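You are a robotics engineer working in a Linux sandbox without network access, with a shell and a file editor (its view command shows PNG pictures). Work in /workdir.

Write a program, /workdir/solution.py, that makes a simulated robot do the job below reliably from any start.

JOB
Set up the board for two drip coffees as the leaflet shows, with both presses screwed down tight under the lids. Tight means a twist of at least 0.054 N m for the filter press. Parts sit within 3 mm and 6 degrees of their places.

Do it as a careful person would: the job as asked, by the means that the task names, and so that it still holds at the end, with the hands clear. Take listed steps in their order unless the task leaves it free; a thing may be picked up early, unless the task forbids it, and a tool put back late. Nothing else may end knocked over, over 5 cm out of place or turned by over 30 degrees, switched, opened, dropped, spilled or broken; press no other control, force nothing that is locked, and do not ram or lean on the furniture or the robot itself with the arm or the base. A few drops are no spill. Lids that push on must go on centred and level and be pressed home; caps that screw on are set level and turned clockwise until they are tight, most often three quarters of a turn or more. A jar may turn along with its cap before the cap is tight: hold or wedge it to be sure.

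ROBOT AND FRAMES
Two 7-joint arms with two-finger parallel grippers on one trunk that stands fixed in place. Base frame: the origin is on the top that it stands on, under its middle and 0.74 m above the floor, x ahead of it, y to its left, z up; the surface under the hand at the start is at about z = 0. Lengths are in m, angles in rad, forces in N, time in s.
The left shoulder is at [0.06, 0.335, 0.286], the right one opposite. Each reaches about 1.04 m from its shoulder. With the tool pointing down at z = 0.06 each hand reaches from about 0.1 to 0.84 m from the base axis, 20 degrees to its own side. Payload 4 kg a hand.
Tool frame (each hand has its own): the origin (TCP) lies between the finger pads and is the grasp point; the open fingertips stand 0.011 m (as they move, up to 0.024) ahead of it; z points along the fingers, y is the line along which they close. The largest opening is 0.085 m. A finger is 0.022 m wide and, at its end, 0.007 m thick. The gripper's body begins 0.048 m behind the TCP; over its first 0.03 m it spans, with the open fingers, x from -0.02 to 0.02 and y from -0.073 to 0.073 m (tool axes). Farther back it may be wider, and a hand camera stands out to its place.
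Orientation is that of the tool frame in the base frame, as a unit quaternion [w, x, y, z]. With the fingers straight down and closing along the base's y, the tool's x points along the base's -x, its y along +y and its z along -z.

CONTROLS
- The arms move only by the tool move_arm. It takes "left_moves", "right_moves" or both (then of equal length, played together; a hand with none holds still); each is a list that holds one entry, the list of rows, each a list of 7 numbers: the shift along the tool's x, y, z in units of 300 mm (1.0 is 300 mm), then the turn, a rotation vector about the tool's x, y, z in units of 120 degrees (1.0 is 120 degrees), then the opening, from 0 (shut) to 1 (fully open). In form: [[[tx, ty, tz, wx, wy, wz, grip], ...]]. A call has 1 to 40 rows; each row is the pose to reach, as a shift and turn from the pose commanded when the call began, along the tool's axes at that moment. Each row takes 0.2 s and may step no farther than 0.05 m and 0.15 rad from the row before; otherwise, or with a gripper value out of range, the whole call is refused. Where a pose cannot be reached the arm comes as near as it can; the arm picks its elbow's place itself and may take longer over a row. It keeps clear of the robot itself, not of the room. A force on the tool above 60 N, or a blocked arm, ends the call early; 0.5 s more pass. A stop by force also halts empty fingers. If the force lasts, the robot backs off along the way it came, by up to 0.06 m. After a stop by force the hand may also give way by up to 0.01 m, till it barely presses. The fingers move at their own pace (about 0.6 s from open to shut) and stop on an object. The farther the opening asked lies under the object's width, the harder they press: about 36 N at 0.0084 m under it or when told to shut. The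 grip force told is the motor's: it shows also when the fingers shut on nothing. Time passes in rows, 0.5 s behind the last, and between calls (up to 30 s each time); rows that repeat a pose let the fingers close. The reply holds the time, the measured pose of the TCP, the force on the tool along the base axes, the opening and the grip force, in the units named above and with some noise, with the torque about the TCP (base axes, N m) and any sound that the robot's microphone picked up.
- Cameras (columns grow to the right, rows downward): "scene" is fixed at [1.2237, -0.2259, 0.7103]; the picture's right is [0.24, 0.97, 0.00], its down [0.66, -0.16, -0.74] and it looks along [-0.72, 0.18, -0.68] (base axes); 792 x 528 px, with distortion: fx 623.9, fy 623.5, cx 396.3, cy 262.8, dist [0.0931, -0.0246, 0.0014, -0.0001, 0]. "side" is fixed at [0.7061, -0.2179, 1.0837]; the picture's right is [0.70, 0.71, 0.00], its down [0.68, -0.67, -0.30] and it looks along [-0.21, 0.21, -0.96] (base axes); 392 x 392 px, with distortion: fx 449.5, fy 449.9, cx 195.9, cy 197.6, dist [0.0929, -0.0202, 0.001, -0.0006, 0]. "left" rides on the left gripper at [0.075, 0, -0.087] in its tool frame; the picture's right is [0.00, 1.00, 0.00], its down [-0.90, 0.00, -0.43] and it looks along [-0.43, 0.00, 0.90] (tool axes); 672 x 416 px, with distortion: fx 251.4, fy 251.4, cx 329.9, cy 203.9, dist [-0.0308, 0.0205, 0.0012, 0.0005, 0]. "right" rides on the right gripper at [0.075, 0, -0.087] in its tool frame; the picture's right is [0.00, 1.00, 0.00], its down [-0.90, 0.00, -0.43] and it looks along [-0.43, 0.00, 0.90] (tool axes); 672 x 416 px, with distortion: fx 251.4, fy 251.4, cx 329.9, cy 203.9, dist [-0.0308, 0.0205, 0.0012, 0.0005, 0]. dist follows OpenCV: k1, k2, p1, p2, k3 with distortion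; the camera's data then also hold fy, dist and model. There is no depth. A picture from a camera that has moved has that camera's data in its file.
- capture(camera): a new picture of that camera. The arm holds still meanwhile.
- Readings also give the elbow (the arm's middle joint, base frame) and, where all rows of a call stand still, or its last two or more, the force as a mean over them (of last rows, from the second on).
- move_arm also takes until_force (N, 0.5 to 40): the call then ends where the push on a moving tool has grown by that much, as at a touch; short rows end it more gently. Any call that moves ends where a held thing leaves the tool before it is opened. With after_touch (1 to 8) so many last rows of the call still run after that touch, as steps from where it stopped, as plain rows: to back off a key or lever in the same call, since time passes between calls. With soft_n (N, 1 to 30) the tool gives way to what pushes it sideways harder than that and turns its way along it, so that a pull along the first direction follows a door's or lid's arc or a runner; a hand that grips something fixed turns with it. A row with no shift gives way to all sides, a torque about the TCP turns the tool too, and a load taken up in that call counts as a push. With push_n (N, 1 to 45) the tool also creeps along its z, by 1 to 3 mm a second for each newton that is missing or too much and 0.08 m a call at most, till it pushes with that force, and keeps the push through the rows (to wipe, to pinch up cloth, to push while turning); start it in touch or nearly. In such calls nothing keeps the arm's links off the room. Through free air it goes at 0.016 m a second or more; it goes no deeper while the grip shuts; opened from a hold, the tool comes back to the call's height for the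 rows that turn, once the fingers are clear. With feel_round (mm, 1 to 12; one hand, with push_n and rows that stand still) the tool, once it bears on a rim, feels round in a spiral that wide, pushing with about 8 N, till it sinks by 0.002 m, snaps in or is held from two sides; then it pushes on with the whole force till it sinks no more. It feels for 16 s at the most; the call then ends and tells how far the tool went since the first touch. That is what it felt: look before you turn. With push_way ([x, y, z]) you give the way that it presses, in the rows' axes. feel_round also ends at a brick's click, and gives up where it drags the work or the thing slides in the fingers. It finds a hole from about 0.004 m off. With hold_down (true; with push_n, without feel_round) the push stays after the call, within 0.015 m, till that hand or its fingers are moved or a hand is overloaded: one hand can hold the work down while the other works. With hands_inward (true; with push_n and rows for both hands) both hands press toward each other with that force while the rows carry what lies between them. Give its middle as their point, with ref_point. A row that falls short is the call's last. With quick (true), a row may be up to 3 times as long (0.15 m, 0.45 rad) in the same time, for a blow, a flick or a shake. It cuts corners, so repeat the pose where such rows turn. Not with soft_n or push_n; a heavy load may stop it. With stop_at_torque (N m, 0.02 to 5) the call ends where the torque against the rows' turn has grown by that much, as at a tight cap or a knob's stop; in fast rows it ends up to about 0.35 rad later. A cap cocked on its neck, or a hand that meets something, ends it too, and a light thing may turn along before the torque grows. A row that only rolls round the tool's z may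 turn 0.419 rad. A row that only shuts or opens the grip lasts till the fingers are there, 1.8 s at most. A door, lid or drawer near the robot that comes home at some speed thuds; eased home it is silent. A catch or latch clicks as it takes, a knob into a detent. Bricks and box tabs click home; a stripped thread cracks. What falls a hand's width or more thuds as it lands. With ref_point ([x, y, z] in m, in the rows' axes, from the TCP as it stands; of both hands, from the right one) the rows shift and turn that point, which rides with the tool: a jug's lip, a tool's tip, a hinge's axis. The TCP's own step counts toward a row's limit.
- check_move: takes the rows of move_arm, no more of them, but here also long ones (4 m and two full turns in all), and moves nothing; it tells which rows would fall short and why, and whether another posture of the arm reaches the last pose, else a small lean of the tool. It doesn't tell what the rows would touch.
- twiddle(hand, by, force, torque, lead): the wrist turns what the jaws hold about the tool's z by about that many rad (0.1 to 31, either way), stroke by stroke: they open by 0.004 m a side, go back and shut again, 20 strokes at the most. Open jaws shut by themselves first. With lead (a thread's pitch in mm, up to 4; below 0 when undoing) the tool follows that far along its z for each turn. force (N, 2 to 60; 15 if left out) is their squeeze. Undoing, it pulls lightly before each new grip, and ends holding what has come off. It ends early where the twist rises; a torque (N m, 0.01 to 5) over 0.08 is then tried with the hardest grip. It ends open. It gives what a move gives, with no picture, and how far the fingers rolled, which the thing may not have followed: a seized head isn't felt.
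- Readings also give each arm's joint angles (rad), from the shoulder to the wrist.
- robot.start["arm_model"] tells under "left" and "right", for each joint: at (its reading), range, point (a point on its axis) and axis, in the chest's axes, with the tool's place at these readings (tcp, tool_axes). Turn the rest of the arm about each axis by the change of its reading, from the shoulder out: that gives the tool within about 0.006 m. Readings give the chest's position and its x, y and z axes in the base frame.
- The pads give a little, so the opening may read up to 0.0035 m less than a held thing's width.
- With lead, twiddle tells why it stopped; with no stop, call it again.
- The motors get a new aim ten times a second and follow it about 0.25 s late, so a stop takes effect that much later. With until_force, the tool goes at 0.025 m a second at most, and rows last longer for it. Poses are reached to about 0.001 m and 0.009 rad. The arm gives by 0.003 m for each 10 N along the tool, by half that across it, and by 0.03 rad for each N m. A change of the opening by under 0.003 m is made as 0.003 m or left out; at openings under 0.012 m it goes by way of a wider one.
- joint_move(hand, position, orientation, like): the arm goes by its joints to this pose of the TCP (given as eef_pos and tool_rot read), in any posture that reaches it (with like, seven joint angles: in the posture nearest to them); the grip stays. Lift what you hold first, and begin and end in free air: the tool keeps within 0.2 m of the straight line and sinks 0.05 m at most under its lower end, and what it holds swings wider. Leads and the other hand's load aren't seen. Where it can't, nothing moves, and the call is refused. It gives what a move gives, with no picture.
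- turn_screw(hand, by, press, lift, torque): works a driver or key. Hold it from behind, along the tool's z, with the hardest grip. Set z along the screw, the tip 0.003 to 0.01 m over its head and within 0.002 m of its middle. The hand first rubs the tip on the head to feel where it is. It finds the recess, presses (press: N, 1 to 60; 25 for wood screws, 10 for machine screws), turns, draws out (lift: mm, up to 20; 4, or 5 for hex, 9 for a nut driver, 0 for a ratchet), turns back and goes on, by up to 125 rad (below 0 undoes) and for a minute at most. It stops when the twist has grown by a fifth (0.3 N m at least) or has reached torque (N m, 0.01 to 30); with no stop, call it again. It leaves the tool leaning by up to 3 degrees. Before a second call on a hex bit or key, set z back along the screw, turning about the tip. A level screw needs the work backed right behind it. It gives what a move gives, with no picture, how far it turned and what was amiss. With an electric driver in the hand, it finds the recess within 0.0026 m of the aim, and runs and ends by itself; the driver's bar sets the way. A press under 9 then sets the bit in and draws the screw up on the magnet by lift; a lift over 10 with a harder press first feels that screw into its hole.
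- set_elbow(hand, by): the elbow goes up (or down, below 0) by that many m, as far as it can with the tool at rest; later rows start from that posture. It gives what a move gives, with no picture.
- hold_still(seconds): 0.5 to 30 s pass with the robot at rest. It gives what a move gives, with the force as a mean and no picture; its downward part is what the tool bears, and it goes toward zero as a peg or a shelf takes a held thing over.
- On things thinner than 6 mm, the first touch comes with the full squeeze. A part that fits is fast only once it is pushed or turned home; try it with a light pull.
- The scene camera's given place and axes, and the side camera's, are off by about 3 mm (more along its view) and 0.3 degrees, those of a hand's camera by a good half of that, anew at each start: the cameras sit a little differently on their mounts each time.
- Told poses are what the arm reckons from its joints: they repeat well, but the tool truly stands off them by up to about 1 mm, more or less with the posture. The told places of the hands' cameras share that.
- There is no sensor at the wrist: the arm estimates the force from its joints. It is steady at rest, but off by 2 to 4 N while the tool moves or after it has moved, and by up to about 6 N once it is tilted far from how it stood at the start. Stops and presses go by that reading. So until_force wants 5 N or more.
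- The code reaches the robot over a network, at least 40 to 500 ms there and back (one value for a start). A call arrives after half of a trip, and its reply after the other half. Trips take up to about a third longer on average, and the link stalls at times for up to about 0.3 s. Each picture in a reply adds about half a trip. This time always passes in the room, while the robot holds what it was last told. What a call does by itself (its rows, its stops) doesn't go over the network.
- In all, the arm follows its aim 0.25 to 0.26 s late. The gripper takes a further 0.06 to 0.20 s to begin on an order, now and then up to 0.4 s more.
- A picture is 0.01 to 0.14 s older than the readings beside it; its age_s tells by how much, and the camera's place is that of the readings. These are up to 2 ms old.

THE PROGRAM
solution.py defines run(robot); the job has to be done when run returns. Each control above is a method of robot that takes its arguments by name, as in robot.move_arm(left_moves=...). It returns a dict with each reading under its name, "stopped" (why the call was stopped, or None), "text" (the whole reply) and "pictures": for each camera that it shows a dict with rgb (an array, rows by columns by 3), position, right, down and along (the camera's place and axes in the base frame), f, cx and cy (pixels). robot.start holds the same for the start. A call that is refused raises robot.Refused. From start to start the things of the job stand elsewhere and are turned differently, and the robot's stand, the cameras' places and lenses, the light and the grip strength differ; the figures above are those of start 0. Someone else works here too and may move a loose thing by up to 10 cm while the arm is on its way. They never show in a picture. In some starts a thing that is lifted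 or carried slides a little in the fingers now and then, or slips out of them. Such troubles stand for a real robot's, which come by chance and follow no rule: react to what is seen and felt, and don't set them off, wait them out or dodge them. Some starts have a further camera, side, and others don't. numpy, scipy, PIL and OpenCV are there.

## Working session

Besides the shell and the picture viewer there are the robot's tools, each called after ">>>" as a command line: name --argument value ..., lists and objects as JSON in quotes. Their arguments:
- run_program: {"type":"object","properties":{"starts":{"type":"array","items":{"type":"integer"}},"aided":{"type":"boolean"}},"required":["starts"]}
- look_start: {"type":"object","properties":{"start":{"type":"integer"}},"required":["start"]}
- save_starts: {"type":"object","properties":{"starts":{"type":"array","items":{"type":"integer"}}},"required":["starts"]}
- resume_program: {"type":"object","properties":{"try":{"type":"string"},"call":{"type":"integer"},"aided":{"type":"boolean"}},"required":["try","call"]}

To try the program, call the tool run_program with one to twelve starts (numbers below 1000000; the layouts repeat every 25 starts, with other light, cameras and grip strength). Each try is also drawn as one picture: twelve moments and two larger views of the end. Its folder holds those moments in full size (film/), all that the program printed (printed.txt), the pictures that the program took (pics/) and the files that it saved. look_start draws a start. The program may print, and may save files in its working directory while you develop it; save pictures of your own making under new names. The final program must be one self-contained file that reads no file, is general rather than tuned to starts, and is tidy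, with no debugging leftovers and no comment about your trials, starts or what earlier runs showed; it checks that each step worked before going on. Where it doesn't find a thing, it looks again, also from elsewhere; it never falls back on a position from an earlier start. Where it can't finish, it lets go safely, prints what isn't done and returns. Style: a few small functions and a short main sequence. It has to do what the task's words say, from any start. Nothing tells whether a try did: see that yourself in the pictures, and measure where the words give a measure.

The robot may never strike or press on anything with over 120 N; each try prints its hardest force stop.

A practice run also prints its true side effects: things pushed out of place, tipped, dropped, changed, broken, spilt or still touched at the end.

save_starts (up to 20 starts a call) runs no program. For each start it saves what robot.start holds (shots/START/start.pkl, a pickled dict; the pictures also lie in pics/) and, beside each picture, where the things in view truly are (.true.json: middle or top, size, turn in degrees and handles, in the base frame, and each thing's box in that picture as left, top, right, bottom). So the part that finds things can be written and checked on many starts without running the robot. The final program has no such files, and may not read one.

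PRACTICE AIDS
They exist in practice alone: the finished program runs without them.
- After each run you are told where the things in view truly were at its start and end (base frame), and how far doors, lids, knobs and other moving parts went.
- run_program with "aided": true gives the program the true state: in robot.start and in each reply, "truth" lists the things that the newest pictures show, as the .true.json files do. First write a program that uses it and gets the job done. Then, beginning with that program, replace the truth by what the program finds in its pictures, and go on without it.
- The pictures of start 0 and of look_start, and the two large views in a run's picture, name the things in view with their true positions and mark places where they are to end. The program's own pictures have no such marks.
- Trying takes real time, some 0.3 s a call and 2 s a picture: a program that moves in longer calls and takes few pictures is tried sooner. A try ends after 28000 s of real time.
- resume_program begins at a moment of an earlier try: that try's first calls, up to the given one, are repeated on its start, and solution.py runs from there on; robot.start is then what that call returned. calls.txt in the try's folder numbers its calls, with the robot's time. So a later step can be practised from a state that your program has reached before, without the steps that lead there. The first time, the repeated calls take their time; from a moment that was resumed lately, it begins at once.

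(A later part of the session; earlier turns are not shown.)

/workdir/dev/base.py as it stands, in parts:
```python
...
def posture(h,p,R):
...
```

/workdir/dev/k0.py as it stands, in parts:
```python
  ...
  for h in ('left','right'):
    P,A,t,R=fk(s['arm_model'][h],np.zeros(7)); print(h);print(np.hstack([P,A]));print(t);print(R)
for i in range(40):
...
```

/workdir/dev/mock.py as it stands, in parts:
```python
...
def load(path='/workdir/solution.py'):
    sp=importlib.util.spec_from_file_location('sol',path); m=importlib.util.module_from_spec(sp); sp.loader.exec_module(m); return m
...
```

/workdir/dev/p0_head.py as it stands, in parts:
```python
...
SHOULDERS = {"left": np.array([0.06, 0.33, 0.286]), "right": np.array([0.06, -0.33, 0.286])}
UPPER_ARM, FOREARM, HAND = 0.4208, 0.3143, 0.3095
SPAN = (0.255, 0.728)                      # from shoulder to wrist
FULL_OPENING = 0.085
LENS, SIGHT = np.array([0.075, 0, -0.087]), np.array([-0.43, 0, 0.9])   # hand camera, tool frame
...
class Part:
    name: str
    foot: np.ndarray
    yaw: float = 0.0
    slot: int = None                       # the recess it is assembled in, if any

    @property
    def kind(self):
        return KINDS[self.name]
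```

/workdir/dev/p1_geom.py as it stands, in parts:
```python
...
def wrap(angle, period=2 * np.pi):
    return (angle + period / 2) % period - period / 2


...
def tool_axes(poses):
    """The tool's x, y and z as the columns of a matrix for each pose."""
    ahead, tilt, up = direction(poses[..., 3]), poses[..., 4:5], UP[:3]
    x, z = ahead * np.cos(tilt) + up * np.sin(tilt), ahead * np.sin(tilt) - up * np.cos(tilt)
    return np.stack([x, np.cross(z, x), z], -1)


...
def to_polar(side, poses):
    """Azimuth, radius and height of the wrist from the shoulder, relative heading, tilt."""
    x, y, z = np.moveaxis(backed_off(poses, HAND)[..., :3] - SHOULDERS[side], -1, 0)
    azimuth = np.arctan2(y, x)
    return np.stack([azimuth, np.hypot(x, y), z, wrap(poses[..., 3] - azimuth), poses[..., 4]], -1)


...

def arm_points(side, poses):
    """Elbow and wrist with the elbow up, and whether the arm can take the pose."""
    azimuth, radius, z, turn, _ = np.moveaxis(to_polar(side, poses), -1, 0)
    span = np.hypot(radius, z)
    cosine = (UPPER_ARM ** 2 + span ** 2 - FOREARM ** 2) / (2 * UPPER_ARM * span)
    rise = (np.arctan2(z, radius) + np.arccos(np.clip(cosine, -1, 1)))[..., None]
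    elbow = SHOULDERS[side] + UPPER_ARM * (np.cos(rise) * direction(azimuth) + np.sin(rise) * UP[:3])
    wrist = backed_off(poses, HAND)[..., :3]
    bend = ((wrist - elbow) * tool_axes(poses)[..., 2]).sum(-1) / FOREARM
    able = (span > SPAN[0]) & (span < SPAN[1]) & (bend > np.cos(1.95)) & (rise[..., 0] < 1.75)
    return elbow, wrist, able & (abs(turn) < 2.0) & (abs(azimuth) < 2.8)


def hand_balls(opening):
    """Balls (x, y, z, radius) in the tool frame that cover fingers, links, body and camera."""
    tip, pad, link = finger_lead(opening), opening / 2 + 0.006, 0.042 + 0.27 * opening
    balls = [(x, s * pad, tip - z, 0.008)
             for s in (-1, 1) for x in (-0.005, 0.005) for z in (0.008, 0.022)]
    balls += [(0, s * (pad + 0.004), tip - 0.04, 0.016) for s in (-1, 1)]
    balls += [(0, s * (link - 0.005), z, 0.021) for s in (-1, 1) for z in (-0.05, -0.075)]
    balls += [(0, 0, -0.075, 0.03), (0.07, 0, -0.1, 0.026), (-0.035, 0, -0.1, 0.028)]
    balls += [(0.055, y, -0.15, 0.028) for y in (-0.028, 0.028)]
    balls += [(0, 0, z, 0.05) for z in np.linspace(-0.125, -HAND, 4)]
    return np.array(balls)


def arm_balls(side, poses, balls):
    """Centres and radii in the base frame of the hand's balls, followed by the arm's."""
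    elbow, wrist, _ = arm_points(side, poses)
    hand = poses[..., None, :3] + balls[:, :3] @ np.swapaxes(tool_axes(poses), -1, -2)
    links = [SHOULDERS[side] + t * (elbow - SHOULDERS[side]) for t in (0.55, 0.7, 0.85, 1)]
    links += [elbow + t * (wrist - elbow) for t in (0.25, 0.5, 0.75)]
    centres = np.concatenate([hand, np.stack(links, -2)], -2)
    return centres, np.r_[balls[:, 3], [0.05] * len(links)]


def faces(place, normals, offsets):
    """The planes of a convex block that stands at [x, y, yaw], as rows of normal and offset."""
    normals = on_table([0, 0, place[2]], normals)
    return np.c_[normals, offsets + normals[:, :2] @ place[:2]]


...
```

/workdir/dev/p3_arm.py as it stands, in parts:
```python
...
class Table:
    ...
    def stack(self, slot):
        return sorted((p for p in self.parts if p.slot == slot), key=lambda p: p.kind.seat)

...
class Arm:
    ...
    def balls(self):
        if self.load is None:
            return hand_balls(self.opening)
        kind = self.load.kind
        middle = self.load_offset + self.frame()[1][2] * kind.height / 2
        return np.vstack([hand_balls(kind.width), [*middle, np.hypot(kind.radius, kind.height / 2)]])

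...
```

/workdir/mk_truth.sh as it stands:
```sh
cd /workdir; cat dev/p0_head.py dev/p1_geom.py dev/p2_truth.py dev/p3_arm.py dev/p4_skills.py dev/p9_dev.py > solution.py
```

>>> run_program --starts '[0]' --aided true

```text
start 0: the program ran to its end; ended at 86 s after 64 calls; force stops 0; side effects: none; picture: runs/021_start0/film.png
truly, at the start (base frame, m): coffee serving board middle [0.473, -0.076, 0.01], turned 7.0 degrees; coffee glass middle [0.315, 0.114, 0.036], turned -118.0 degrees; drip plate middle [0.209, -0.133, 0.009], turned 119.0 degrees; filter chamber middle [0.436, 0.058, 0.028], turned 36.0 degrees; filter lid middle [0.075, 0.132, 0.017], turned -52.0 degrees; coffee glass middle [0.779, 0.133, 0.036], turned 116.0 degrees; drip plate middle [0.703, 0.037, 0.009], turned 3.0 degrees; filter chamber middle [0.582, -0.196, 0.028], turned 168.0 degrees; filter lid middle [0.764, -0.133, 0.017], turned -178.0 degrees; condensed milk tin middle [0.618, 0.098, 0.023], turned -72.0 degrees; filter press middle [0.172, 0.119, 0.023], turned 132.0 degrees; filter press middle [0.841, -0.037, 0.023], turned 134.0 degrees; drip coffee leaflet middle [0.463, 0.305, 0.133], turned 6.0 degrees
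truly, at the end (base frame, m): coffee serving board middle [0.473, -0.076, 0.01], turned 7.0 degrees; coffee glass middle [0.315, 0.114, 0.036], turned -118.0 degrees; drip plate middle [0.209, -0.133, 0.009], turned 119.0 degrees; filter chamber middle [0.436, 0.058, 0.028], turned 36.0 degrees; filter lid middle [0.075, 0.132, 0.017], turned -52.0 degrees; coffee glass middle [0.779, 0.133, 0.036], turned 116.0 degrees; drip plate middle [0.703, 0.037, 0.009], turned 3.0 degrees; filter chamber middle [0.582, -0.196, 0.028], turned 168.0 degrees; filter lid middle [0.764, -0.133, 0.017], turned -178.0 degrees; condensed milk tin middle [0.618, 0.098, 0.023], turned -72.0 degrees; filter press middle [0.172, 0.119, 0.023], turned 132.0 degrees; filter press middle [0.841, -0.037, 0.023], turned 134.0 degrees; drip coffee leaflet middle [0.463, 0.305, 0.133], turned 6.0 degrees
2 -0.13 -0.08] [-1.6, 1.1, -0.6] [0.124, 0.614, -0.002, 2.03, 0.009, 0.496, -0.005] 
jm right [0.125  0.6531 0.     2.0362 0.     0.4523 0.    ] [0.124, 0.653, 0.0, 2.037, 0.009, 0.452, -0.005] None 73.1
jm 73.1 cmd [ 0.45  -0.281  0.028] err [-0.3 -0.1 -0.2] [-0.23 -0.01  0.06] [-0.2, 0.4, 1.0] [0.124, 0.653, 0.0, 2.037, 0.009, 0.452, -0.005] 
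go 75.9 cmd [ 0.45  -0.281  0.028] err [-0.2  0.1 -4.3] [-0.23 -0.01  0.06] [-4.0, -0.4, 15.3] [0.124, 0.663, -0.002, 2.039, 0.009, 0.44, -0.005] 
go 76.7 cmd [ 0.45  -0.281  0.028] err [-0.2  0.1 -4.3] [-0.23 -0.01  0.06] [-4.1, -0.4, 15.3] [0.124, 0.663, -0.002, 2.039, 0.009, 0.44, -0.005] 
go 77.5 cmd [ 0.45  -0.281  0.031] err [-0.2  0.1 -7.3] [-0.23 -0.01  0.06] [-2.4, -0.1, 8.5] [0.124, 0.663, -0.002, 2.039, 0.009, 0.44, -0.005] 
go 78.3 cmd [ 0.45  -0.281  0.034] err [ -0.2   0.1 -10.3] [-0.23 -0.01  0.06] [-0.6, 0.1, 1.3] [0.124, 0.661, 0.0, 2.039, 0.009, 0.44, -0.005] 
go 79.1 cmd [ 0.45  -0.281  0.037] err [ -0.3   0.1 -10.1] [-0.23 -0.01  0.06] [-0.4, -0.5, 0.6] [0.124, 0.654, 0.0, 2.039, 0.009, 0.449, -0.005] 
go 79.9 cmd [ 0.45  -0.281  0.04 ] err [ 0.   0.  -9.2] [-0.22 -0.13  0.06] [-0.9, -0.3, -1.2] [0.124, 0.646, 0.0, 2.037, 0.009, 0.459, -0.005] 
jm right [0.125  0.6531 0.     2.0362 0.     0.4523 0.    ] [0.124, 0.653, 0.0, 2.037, 0.009, 0.452, -0.005] None 80.7
jm 80.7 cmd [ 0.45  -0.281  0.028] err [-0.1  0.3  0. ] [-0.23 -0.01  0.06] [0.6, -0.5, 0.2] [0.124, 0.653, 0.0, 2.037, 0.009, 0.452, -0.005] 
go 81.5 cmd [ 0.45  -0.281  0.026] err [-0.3  0.2 -0.5] [-0.23 -0.01  0.06] [0.4, -0.3, 1.1] [0.124, 0.658, 0.0, 2.039, 0.009, 0.445, -0.005] 
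go 82.3 cmd [ 0.45  -0.281  0.024] err [ 0.   0.2 -0.3] [-0.23 -0.01  0.06] [-0.4, -0.3, 0.2] [0.124, 0.661, 0.0, 2.039, 0.009, 0.44, -0.005] 
go 83.1 cmd [ 0.45  -0.281  0.022] err [-0.1  0.2  1.7] [-0.23 -0.01  0.06] [-1.3, -0.5, 4.3] [0.124, 0.661, -0.002, 2.039, 0.009, 0.44, -0.005] 
go 83.9 cmd [ 0.45  -0.281  0.02 ] err [-0.1  0.2  3.7] [-0.23 -0.01  0.06] [-2.5, -0.6, 9.1] [0.124, 0.663, -0.002, 2.039, 0.009, 0.44, -0.005] 
go 84.7 cmd [ 0.45  -0.281  0.018] err [-0.1  0.2  5.7] [-0.23 -0.01  0.06] [-3.6, -0.8, 13.7] [0.124, 0.663, -0.002, 2.039, 0.009, 0.44, -0.005] 
go 85.4 cmd [ 0.45  -0.281  0.016] err [-0.1  0.2  7.7] [-0.23 -0.01  0.06] [-4.7, -0.9, 18.2] [0.124, 0.663, -0.002, 2.039, 0.009, 0.44, -0.005] 
go 86.4 cmd [ 0.45  -0.281  0.066] err [0.  0.1 0.2] [-0.21 -0.24  0.06] [0.9, 0.0, -0.3] [0.122, 0.564, -0.002, 2.016, 0.009, 0.56, -0.005]
```

```bash
cd /workdir && cat runs/021_start0/printed.txt
```

```text
jm right [0.4636 0.2678 0.     1.374  0.     1.4998 0.    ] [0.421, 0.269, -0.056, 1.372, 0.016, 1.499, -0.014] None 7.8
jm 7.8 cmd [ 0.44 -0.14  0.36] err [ 0.2  0.  -0.1] [ 0.03 -0.11 -0.22] [0.5, -0.6, -0.7] [0.421, 0.269, -0.056, 1.372, 0.016, 1.499, -0.014] 
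jm right [0.1275 0.3985 0.     1.9226 0.     0.8204 0.    ] [0.138, 0.396, 0.019, 1.923, -0.01, 0.82, 0.017] None 10.6
jm 10.6 cmd [ 0.45 -0.28  0.15] err [ 0.  -0.4  0.2] [ 0.01 -0.11  0.15] [1.1, 0.8, 0.1] [0.138, 0.396, 0.019, 1.923, -0.01, 0.82, 0.017] 
go 12.8 cmd [0.3  0.02 0.2 ] err [-0.1  0.2 -0.5] [-0.05 -0.15  0.13] [0.2, 0.0, 0.2] [0.75, 0.407, -0.304, 1.737, 0.145, 1.019, -0.136] 
go 15.7 cmd [ 0.45 -0.28  0.15] err [-0.4  0.7 -0.4] [0.23 0.01 0.15] [-0.8, -0.9, 1.1] [0.127, 0.398, 0.005, 1.925, -0.007, 0.819, 0.012] 
go 18.6 cmd [0.3  0.02 0.2 ] err [ 0.4 -0.4  0.2] [ 0.11 -0.2  -0.02] [0.7, -0.1, 0.5] [0.738, 0.405, -0.316, 1.738, 0.147, 1.018, -0.138] 
go 20.9 cmd [ 0.45 -0.28  0.15] err [ 0.8 -1.3 -0.4] [ 0.11  0.01 -0.08] [-0.5, -0.2, 1.0] [0.117, 0.4, -0.003, 1.92, 0.0, 0.822, 0.005] 
still 23.5 cmd [ 0.45 -0.28  0.15] err [ 0.6 -0.6  0. ] [-0.23 -0.01  0.03] [-0.6, -0.2, -0.1] [0.124, 0.398, -0.002, 1.922, 0.005, 0.82, -0.002] 
go 25.1 cmd [ 0.45   -0.2796  0.15  ] err [0.5 0.2 0.2] [-0.23 -0.01  0.03] [-0.5, -0.2, 0.2] [0.126, 0.4, -0.002, 1.92, 0.005, 0.822, -0.005] 
go 25.9 cmd [ 0.45   -0.2792  0.15  ] err [ 0.5 -0.3  0.1] [-0.23 -0.01  0.03] [-0.5, -0.2, 0.2] [0.126, 0.4, -0.002, 1.92, 0.005, 0.822, -0.003] 
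go 26.8 cmd [ 0.45   -0.2788  0.15  ] err [ 0.   0.3 -0.1] [-0.23 -0.01  0.03] [-1.8, 0.2, 0.7] [0.129, 0.398, -0.002, 1.923, 0.005, 0.82, -0.009] 
go 27.6 cmd [ 0.45   -0.2784  0.15  ] err [ 0.  -0.2  0. ] [-0.23 -0.01  0.03] [-1.8, 0.2, 0.7] [0.129, 0.398, -0.002, 1.922, 0.005, 0.82, -0.007] 
go 28.4 cmd [ 0.45   -0.2788  0.15  ] err [ 0.   0.2 -0.1] [-0.23 -0.01  0.03] [-1.8, 0.2, 0.7] [0.129, 0.398, -0.002, 1.922, 0.005, 0.82, -0.007] 
go 29.2 cmd [ 0.45   -0.2792  0.15  ] err [-0.1 -0.2 -0.3] [-0.23 -0.01 -0.08] [-0.4, -0.2, 0.0] [0.126, 0.398, -0.002, 1.923, 0.005, 0.82, -0.005] 
go 29.9 cmd [ 0.45   -0.2796  0.15  ] err [ 0.   0.3 -0.1] [-0.23 -0.01  0.03] [-0.4, -0.2, 0.0] [0.126, 0.398, -0.002, 1.923, 0.005, 0.82, -0.005] 
go 30.7 cmd [ 0.45 -0.28  0.15] err [ 0.   0.7 -0.2] [-0.23 -0.01  0.03] [-0.4, -0.2, -0.1] [0.126, 0.398, -0.002, 1.923, 0.005, 0.82, -0.005] 
go 31.5 cmd [ 0.45   -0.2796  0.15  ] err [ 0.   0.3 -0.2] [-0.23 -0.01  0.03] [-0.4, -0.2, -0.1] [0.126, 0.398, -0.002, 1.923, 0.005, 0.82, -0.005] 
go 32.3 cmd [ 0.45 -0.28  0.15] err [ 0.   0.7 -0.2] [-0.23 -0.01  0.03] [-0.3, -0.2, -0.1] [0.126, 0.398, -0.002, 1.923, 0.005, 0.82, -0.005] 
go 33.1 cmd [ 0.4504 -0.28    0.15  ] err [ 0.1 -0.7 -0.1] [-0.23 -0.01 -0.08] [-0.1, 0.0, 0.0] [0.122, 0.398, -0.002, 1.922, 0.005, 0.82, -0.002] 
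go 33.9 cmd [ 0.4508 -0.28    0.15  ] err [-0.4 -0.6 -0.1] [-0.23 -0.01  0.03] [-0.1, 0.0, 0.0] [0.124, 0.398, -0.002, 1.922, 0.005, 0.82, -0.002] 
go 34.7 cmd [ 0.4512 -0.28    0.15  ] err [ 0.1 -0.1 -0.2] [-0.23 -0.01  0.03] [0.2, 0.1, -0.4] [0.124, 0.401, -0.002, 1.918, 0.005, 0.822, -0.002] 
go 35.6 cmd [ 0.4516 -0.28    0.15  ] err [-0.2 -0.3  0.1] [-0.22 -0.13  0.03] [0.3, 0.3, 0.0] [0.124, 0.4, -0.002, 1.918, 0.005, 0.822, -0.002] 
go 36.4 cmd [ 0.4512 -0.28    0.15  ] err [ 0.2 -0.3  0. ] [-0.23 -0.01  0.03] [0.3, 0.3, 0.0] [0.124, 0.4, -0.002, 1.918, 0.005, 0.822, -0.002] 
go 37.2 cmd [ 0.4508 -0.28    0.15  ] err [ 0.6 -0.3  0.1] [-0.23 -0.01  0.03] [0.3, 0.4, -0.1] [0.124, 0.4, -0.002, 1.918, 0.005, 0.822, -0.002] 
go 38.0 cmd [ 0.4504 -0.28    0.15  ] err [0. 0. 0.] [-0.22 -0.13  0.03] [-0.9, 0.0, -0.2] [0.124, 0.398, -0.002, 1.922, 0.005, 0.82, -0.003] 
go 38.8 cmd [ 0.45 -0.28  0.15] err [ 0.5 -0.1  0. ] [-0.23 -0.01  0.03] [-0.9, 0.0, -0.2] [0.124, 0.398, -0.002, 1.922, 0.005, 0.82, -0.003] 
go 39.6 cmd [ 0.4504 -0.28    0.15  ] err [ 0.  -0.1 -0.1] [-0.23 -0.01  0.03] [-0.9, 0.0, -0.2] [0.124, 0.398, -0.002, 1.922, 0.005, 0.82, -0.003] 
go 40.4 cmd [ 0.45 -0.28  0.15] err [ 0.4 -0.1 -0.1] [-0.23 -0.01  0.03] [-0.8, 0.1, -0.2] [0.124, 0.398, -0.002, 1.922, 0.005, 0.82, -0.003] 
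go 41.8 cmd [ 0.45 -0.28  0.13] err [ 0.   0.  -0.7] [-0.23 -0.01  0.03] [-0.4, -1.2, 0.1] [0.126, 0.435, -0.002, 1.95, 0.005, 0.757, -0.003] 
go 43.2 cmd [ 0.45 -0.28  0.11] err [-0.1 -0.1  0. ] [-0.23 -0.01  0.03] [-1.8, -0.9, 0.5] [0.126, 0.471, -0.002, 1.972, 0.005, 0.696, -0.005] 
go 44.6 cmd [ 0.45 -0.28  0.09] err [-0.3  0.3 -0.2] [-0.23 -0.01  0.03] [-0.4, 0.2, 0.8] [0.126, 0.513, -0.002, 1.993, 0.007, 0.635, -0.005] 
go 46.0 cmd [ 0.45 -0.28  0.11] err [ 0.   0.  -0.1] [-0.23 -0.01 -0.08] [-1.1, -0.2, 0.3] [0.124, 0.471, -0.002, 1.972, 0.007, 0.696, -0.005] 
go 47.3 cmd [ 0.45 -0.28  0.13] err [0.1 0.  0. ] [-0.22 -0.13  0.03] [-0.4, -0.3, 0.1] [0.124, 0.433, -0.003, 1.95, 0.005, 0.757, -0.005] 
go 48.7 cmd [ 0.45 -0.28  0.11] err [-0.2  0.   0.1] [-0.23 -0.01  0.03] [0.8, -0.3, 0.6] [0.124, 0.473, -0.002, 1.972, 0.007, 0.696, -0.005] 
go 50.2 cmd [ 0.45 -0.28  0.09] err [ 0.1  0.  -0.2] [-0.23 -0.01 -0.08] [-0.2, -0.9, 1.5] [0.126, 0.513, -0.002, 1.993, 0.007, 0.635, -0.005] 
go 51.8 cmd [ 0.45   -0.2805  0.086 ] err [ 0.  -0.3 -0.2] [-0.23 -0.01 -0.08] [-0.4, 0.3, 0.7] [0.122, 0.522, -0.002, 1.997, 0.007, 0.623, -0.003] 
go 53.4 cmd [ 0.45  -0.281  0.082] err [ 0.1  0.1 -0.2] [-0.23 -0.01 -0.08] [-0.4, 0.1, 0.7] [0.122, 0.531, -0.002, 2.0, 0.007, 0.611, -0.003] 
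go 54.9 cmd [ 0.45   -0.2805  0.078 ] err [ 0.4 -0.4  0. ] [-0.23 -0.01 -0.08] [0.0, -0.1, 0.9] [0.122, 0.539, -0.002, 2.004, 0.007, 0.599, -0.003] 
go 56.5 cmd [ 0.45  -0.28   0.074] err [0.5 0.4 0.4] [-0.23 -0.01  0.03] [-0.4, 1.2, 0.6] [0.126, 0.546, -0.002, 2.005, 0.007, 0.588, -0.007] 
go 58.1 cmd [ 0.45   -0.2805  0.07  ] err [ 0.   0.2 -0.4] [-0.23 -0.01 -0.08] [-0.2, 0.1, 0.4] [0.124, 0.557, -0.002, 2.011, 0.007, 0.574, -0.005] 
go 59.7 cmd [ 0.45  -0.281  0.066] err [0.4 0.3 0.2] [-0.22 -0.13  0.03] [-0.1, 0.4, -0.1] [0.124, 0.565, -0.002, 2.012, 0.007, 0.564, -0.005] 
go 60.5 cmd [ 0.45  -0.281  0.066] err [0.2 0.  0.1] [-0.23 -0.02 -0.08] [-0.7, 0.3, 1.0] [0.12, 0.565, -0.003, 2.014, 0.01, 0.562, 0.002] 
go 61.3 cmd [ 0.45  -0.281  0.066] err [0.2 0.  0. ] [-0.23 -0.02 -0.19] [-0.2, -0.1, 0.4] [0.119, 0.565, -0.007, 2.012, 0.012, 0.562, 0.009] 
go 62.1 cmd [ 0.45  -0.281  0.066] err [0.2 0.1 0. ] [-0.23 -0.02 -0.2 ] [-0.8, -0.4, 0.7] [0.122, 0.565, -0.003, 2.014, 0.01, 0.562, 0.002] 
go 62.9 cmd [ 0.45  -0.281  0.066] err [ 0.2  0.2 -0.1] [-0.23 -0.01 -0.08] [-0.3, 0.4, 0.3] [0.124, 0.565, -0.002, 2.014, 0.007, 0.562, -0.005] 
go 64.5 cmd [ 0.45  -0.281  0.066] err [ 0.2  0.1 -0.2] [-0.23 -0.01 -0.08] [-0.4, 0.4, 0.2] [0.124, 0.565, -0.002, 2.014, 0.007, 0.562, -0.005] 
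go 65.3 cmd [ 0.45  -0.281  0.066] err [ 0.3  0.1 -0.2] [-0.23 -0.01 -0.08] [-0.4, 0.4, 0.3] [0.124, 0.565, -0.002, 2.014, 0.007, 0.562, -0.005] 
go 70.6 cmd [ 0.45  -0.281  0.01 ] err [ 0.1  0.3 13.7] [-0.23 -0.01 -0.08] [-0.7, -1.0, 2.2] [0.124, 0.663, 0.0, 2.039, 0.007, 0.442, -0.005] stopped in row 24 (right hand): the force on the tool changed by as much as was asked; the commanded pose now lies on the row's line, as far along as the tool got
go 71.4 cmd [ 0.45  -0.281  0.01 ] err [ 0.2  0.4 13.7] [-0.23 -0.01 -0.08] [-0.5, -0.9, 1.7] [0.124, 0.663, 0.0, 2.039, 0.009, 0.442, -0.005] 
go 72.2 cmd [ 0.45  -0.281  0.03 ] err [ 0.4  0.1 13.8] [-0.22 -0.13 -0.08] [-1.6, 1.1, -0.6] [0.124, 0.614, -0.002, 2.03, 0.009, 0.496, -0.005] 
jm right [0.125  0.6531 0.     2.0362 0.     0.4523 0.    ] [0.124, 0.653, 0.0, 2.037, 0.009, 0.452, -0.005] None 73.1
jm 73.1 cmd [ 0.45  -0.281  0.028] err [-0.3 -0.1 -0.2] [-0.23 -0.01  0.06] [-0.2, 0.4, 1.0] [0.124, 0.653, 0.0, 2.037, 0.009, 0.452, -0.005] 
go 75.9 cmd [ 0.45  -0.281  0.028] err [-0.2  0.1 -4.3] [-0.23 -0.01  0.06] [-4.0, -0.4, 15.3] [0.124, 0.663, -0.002, 2.039, 0.009, 0.44, -0.005] 
go 76.7 cmd [ 0.45  -0.281  0.028] err [-0.2  0.1 -4.3] [-0.23 -0.01  0.06] [-4.1, -0.4, 15.3] [0.124, 0.663, -0.002, 2.039, 0.009, 0.44, -0.005] 
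go 77.5 cmd [ 0.45  -0.281  0.031] err [-0.2  0.1 -7.3] [-0.23 -0.01  0.06] [-2.4, -0.1, 8.5] [0.124, 0.663, -0.002, 2.039, 0.009, 0.44, -0.005] 
go 78.3 cmd [ 0.45  -0.281  0.034] err [ -0.2   0.1 -10.3] [-0.23 -0.01  0.06] [-0.6, 0.1, 1.3] [0.124, 0.661, 0.0, 2.039, 0.009, 0.44, -0.005] 
go 79.1 cmd [ 0.45  -0.281  0.037] err [ -0.3   0.1 -10.1] [-0.23 -0.01  0.06] [-0.4, -0.5, 0.6] [0.124, 0.654, 0.0, 2.039, 0.009, 0.449, -0.005] 
go 79.9 cmd [ 0.45  -0.281  0.04 ] err [ 0.   0.  -9.2] [-0.22 -0.13  0.06] [-0.9, -0.3, -1.2] [0.124, 0.646, 0.0, 2.037, 0.009, 0.459, -0.005] 
jm right [0.125  0.6531 0.     2.0362 0.     0.4523 0.    ] [0.124, 0.653, 0.0, 2.037, 0.009, 0.452, -0.005] None 80.7
jm 80.7 cmd [ 0.45  -0.281  0.028] err [-0.1  0.3  0. ] [-0.23 -0.01  0.06] [0.6, -0.5, 0.2] [0.124, 0.653, 0.0, 2.037, 0.009, 0.452, -0.005] 
go 81.5 cmd [ 0.45  -0.281  0.026] err [-0.3  0.2 -0.5] [-0.23 -0.01  0.06] [0.4, -0.3, 1.1] [0.124, 0.658, 0.0, 2.039, 0.009, 0.445, -0.005] 
go 82.3 cmd [ 0.45  -0.281  0.024] err [ 0.   0.2 -0.3] [-0.23 -0.01  0.06] [-0.4, -0.3, 0.2] [0.124, 0.661, 0.0, 2.039, 0.009, 0.44, -0.005] 
go 83.1 cmd [ 0.45  -0.281  0.022] err [-0.1  0.2  1.7] [-0.23 -0.01  0.06] [-1.3, -0.5, 4.3] [0.124, 0.661, -0.002, 2.039, 0.009, 0.44, -0.005] 
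go 83.9 cmd [ 0.45  -0.281  0.02 ] err [-0.1  0.2  3.7] [-0.23 -0.01  0.06] [-2.5, -0.6, 9.1] [0.124, 0.663, -0.002, 2.039, 0.009, 0.44, -0.005] 
go 84.7 cmd [ 0.45  -0.281  0.018] err [-0.1  0.2  5.7] [-0.23 -0.01  0.06] [-3.6, -0.8, 13.7] [0.124, 0.663, -0.002, 2.039, 0.009, 0.44, -0.005] 
go 85.4 cmd [ 0.45  -0.281  0.016] err [-0.1  0.2  7.7] [-0.23 -0.01  0.06] [-4.7, -0.9, 18.2] [0.124, 0.663, -0.002, 2.039, 0.009, 0.44, -0.005] 
go 86.4 cmd [ 0.45  -0.281  0.066] err [0.  0.1 0.2] [-0.21 -0.24  0.06] [0.9, 0.0, -0.3] [0.122, 0.564, -0.002, 2.016, 0.009, 0.56, -0.005] 
```

```bash
cd /workdir && cp -r dev dev_v1 && python3 - <<'EOF'
import re
s=open('dev/p1_geom.py').read()
a=s.index('def arm_points'); b=s.index('def hand_balls')
s=s[:a]+'''def posture(side, poses):
    """Joint angles for poses, with the elbow up: the third joint stays at zero and is left out."""
    azimuth, radius, z = to_polar(side, poses)[:, :3].T
    cosine = (radius ** 2 + z ** 2 - UPPER_ARM ** 2 - FOREARM ** 2) / (2 * UPPER_ARM * FOREARM)
    elbow = np.arccos(np.clip(cosine, -1, 1))
    shoulder = np.arctan2(radius, z) - np.arctan2(FOREARM * np.sin(elbow), UPPER_ARM + FOREARM * np.cos(elbow))
    forearm = Rotation.from_euler("ZY", np.c_[azimuth, shoulder + elbow])
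    wrist = (forearm.inv() * Rotation.from_matrix(tool_axes(poses) * [-1, -1, 1])).as_euler("ZYZ")
    flipped = abs(wrist[:, 0]) > np.pi / 2
    wrist[flipped] = wrap(wrist[flipped] * [1, -1, 1] + [np.pi, 0, np.pi])
    return np.c_[azimuth, shoulder, elbow, wrist]


def limbs(side, joints):
    """Elbow, wrist, TCP and the tool's axes for joint angles."""
    upper_arm = Rotation.from_euler("ZY", joints[:, :2])
    forearm = upper_arm * Rotation.from_euler("Y", joints[:, 2:3])
    axes = (forearm * Rotation.from_euler("ZYZ", joints[:, 3:])).as_matrix() * [-1, -1, 1]
    elbow = SHOULDERS[side] + upper_arm.apply([0, 0, UPPER_ARM])
    wrist = elbow + forearm.apply([0, 0, FOREARM])
    return elbow, wrist, wrist + HAND * axes[:, :, 2], axes


'''+s[b:]
a=s.index('def arm_balls'); b=s.index('def faces')
s=s[:a]+'''def arm_balls(side, joints, balls):
    """Centres and radii in the base frame of the hand's balls, followed by the arm's."""
    elbow, wrist, tcp, axes = limbs(side, joints)
    hand = tcp[:, None] + balls[:, :3] @ axes.transpose(0, 2, 1)
    links = [SHOULDERS[side] + t * (elbow - SHOULDERS[side]) for t in (0.55, 0.7, 0.85, 1)]
    links += [elbow + t * (wrist - elbow) for t in (0.25, 0.5, 0.75)]
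    return np.hstack([hand, np.stack(links, 1)]), np.r_[balls[:, 3], [0.05] * len(links)]


'''+s[b:]
open('dev/p1_geom.py','w').write(s)
s=open('dev/p0_head.py').read()
s=s.replace('FULL_OPENING = 0.085','''JOINT_LIMITS = np.array([(-2.8, -0.18, 0.3, -2, -1.95, -2.1), (2.8, 2.0, 2.5, 2, 1.95, 2.1)])
STIFFNESS = 2300                           # N/m along the tool
FULL_OPENING = 0.085''')
s=s.replace("    slot: int = None                       # the recess it is assembled in, if any\n","    slot: int = None                       # the recess it is assembled in, if any\n    turned: float = 0.0                    # how far a press has been screwed in\n")
open('dev/p0_head.py','w').write(s)
import numpy as np
for sp in (0.255,0.728): print(np.arccos((sp**2-0.4208**2-0.3143**2)/(2*0.4208*0.3143)))
import pickle
st=pickle.load(open('shots/0/start.pkl','rb'))
print([j['range'] for j in st['arm_model']['right']['joints']] if 'joints' in st['arm_model']['right'] else st['arm_model']['right'])
EOF
```

```text
2.4931942806241683
0.28118216294405785
{'at': [0.00489, 0.3721, -0.65101, 1.56608, 0.23108, 1.28125, 2.45236], 'range': [[-3.05433, 3.05433], [-2.19911, 2.19911], [-3.05433, 3.05433], [0.03491, 2.53073], [-3.05433, 3.05433], [-2.04204, 2.04204], [-3.05433, 3.05433]], 'point': [[0.06, -0.33, -0.1283], [0.06, -0.3354, 0.0], [0.1366, -0.3414, 0.196], [0.2094, -0.336, 0.3934], [0.36, -0.2039, 0.3354], [0.4383, -0.1392, 0.3052], [0.4381, -0.1388, 0.1378]], 'axis': [[0.0, 0.0, 1.0], [-0.0048, 1.0, 0.0], [-0.3636, -0.0017, -0.9315], [-0.5683, 0.7928, 0.2204], [-0.7398, -0.6095, 0.2849], [-0.6357, 0.772, 0.0009], [0.0001, -0.0011, 1.0]], 'slides': [False, False, False, False, False, False, False], 'tcp': [0.4381, -0.1387, -0.0043], 'tool_axes': [[-1.0, 0.0003, 0.0001], [0.0003, 1.0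, 0.0011], [-0.0001, 0.0011, -1.0]]}
```

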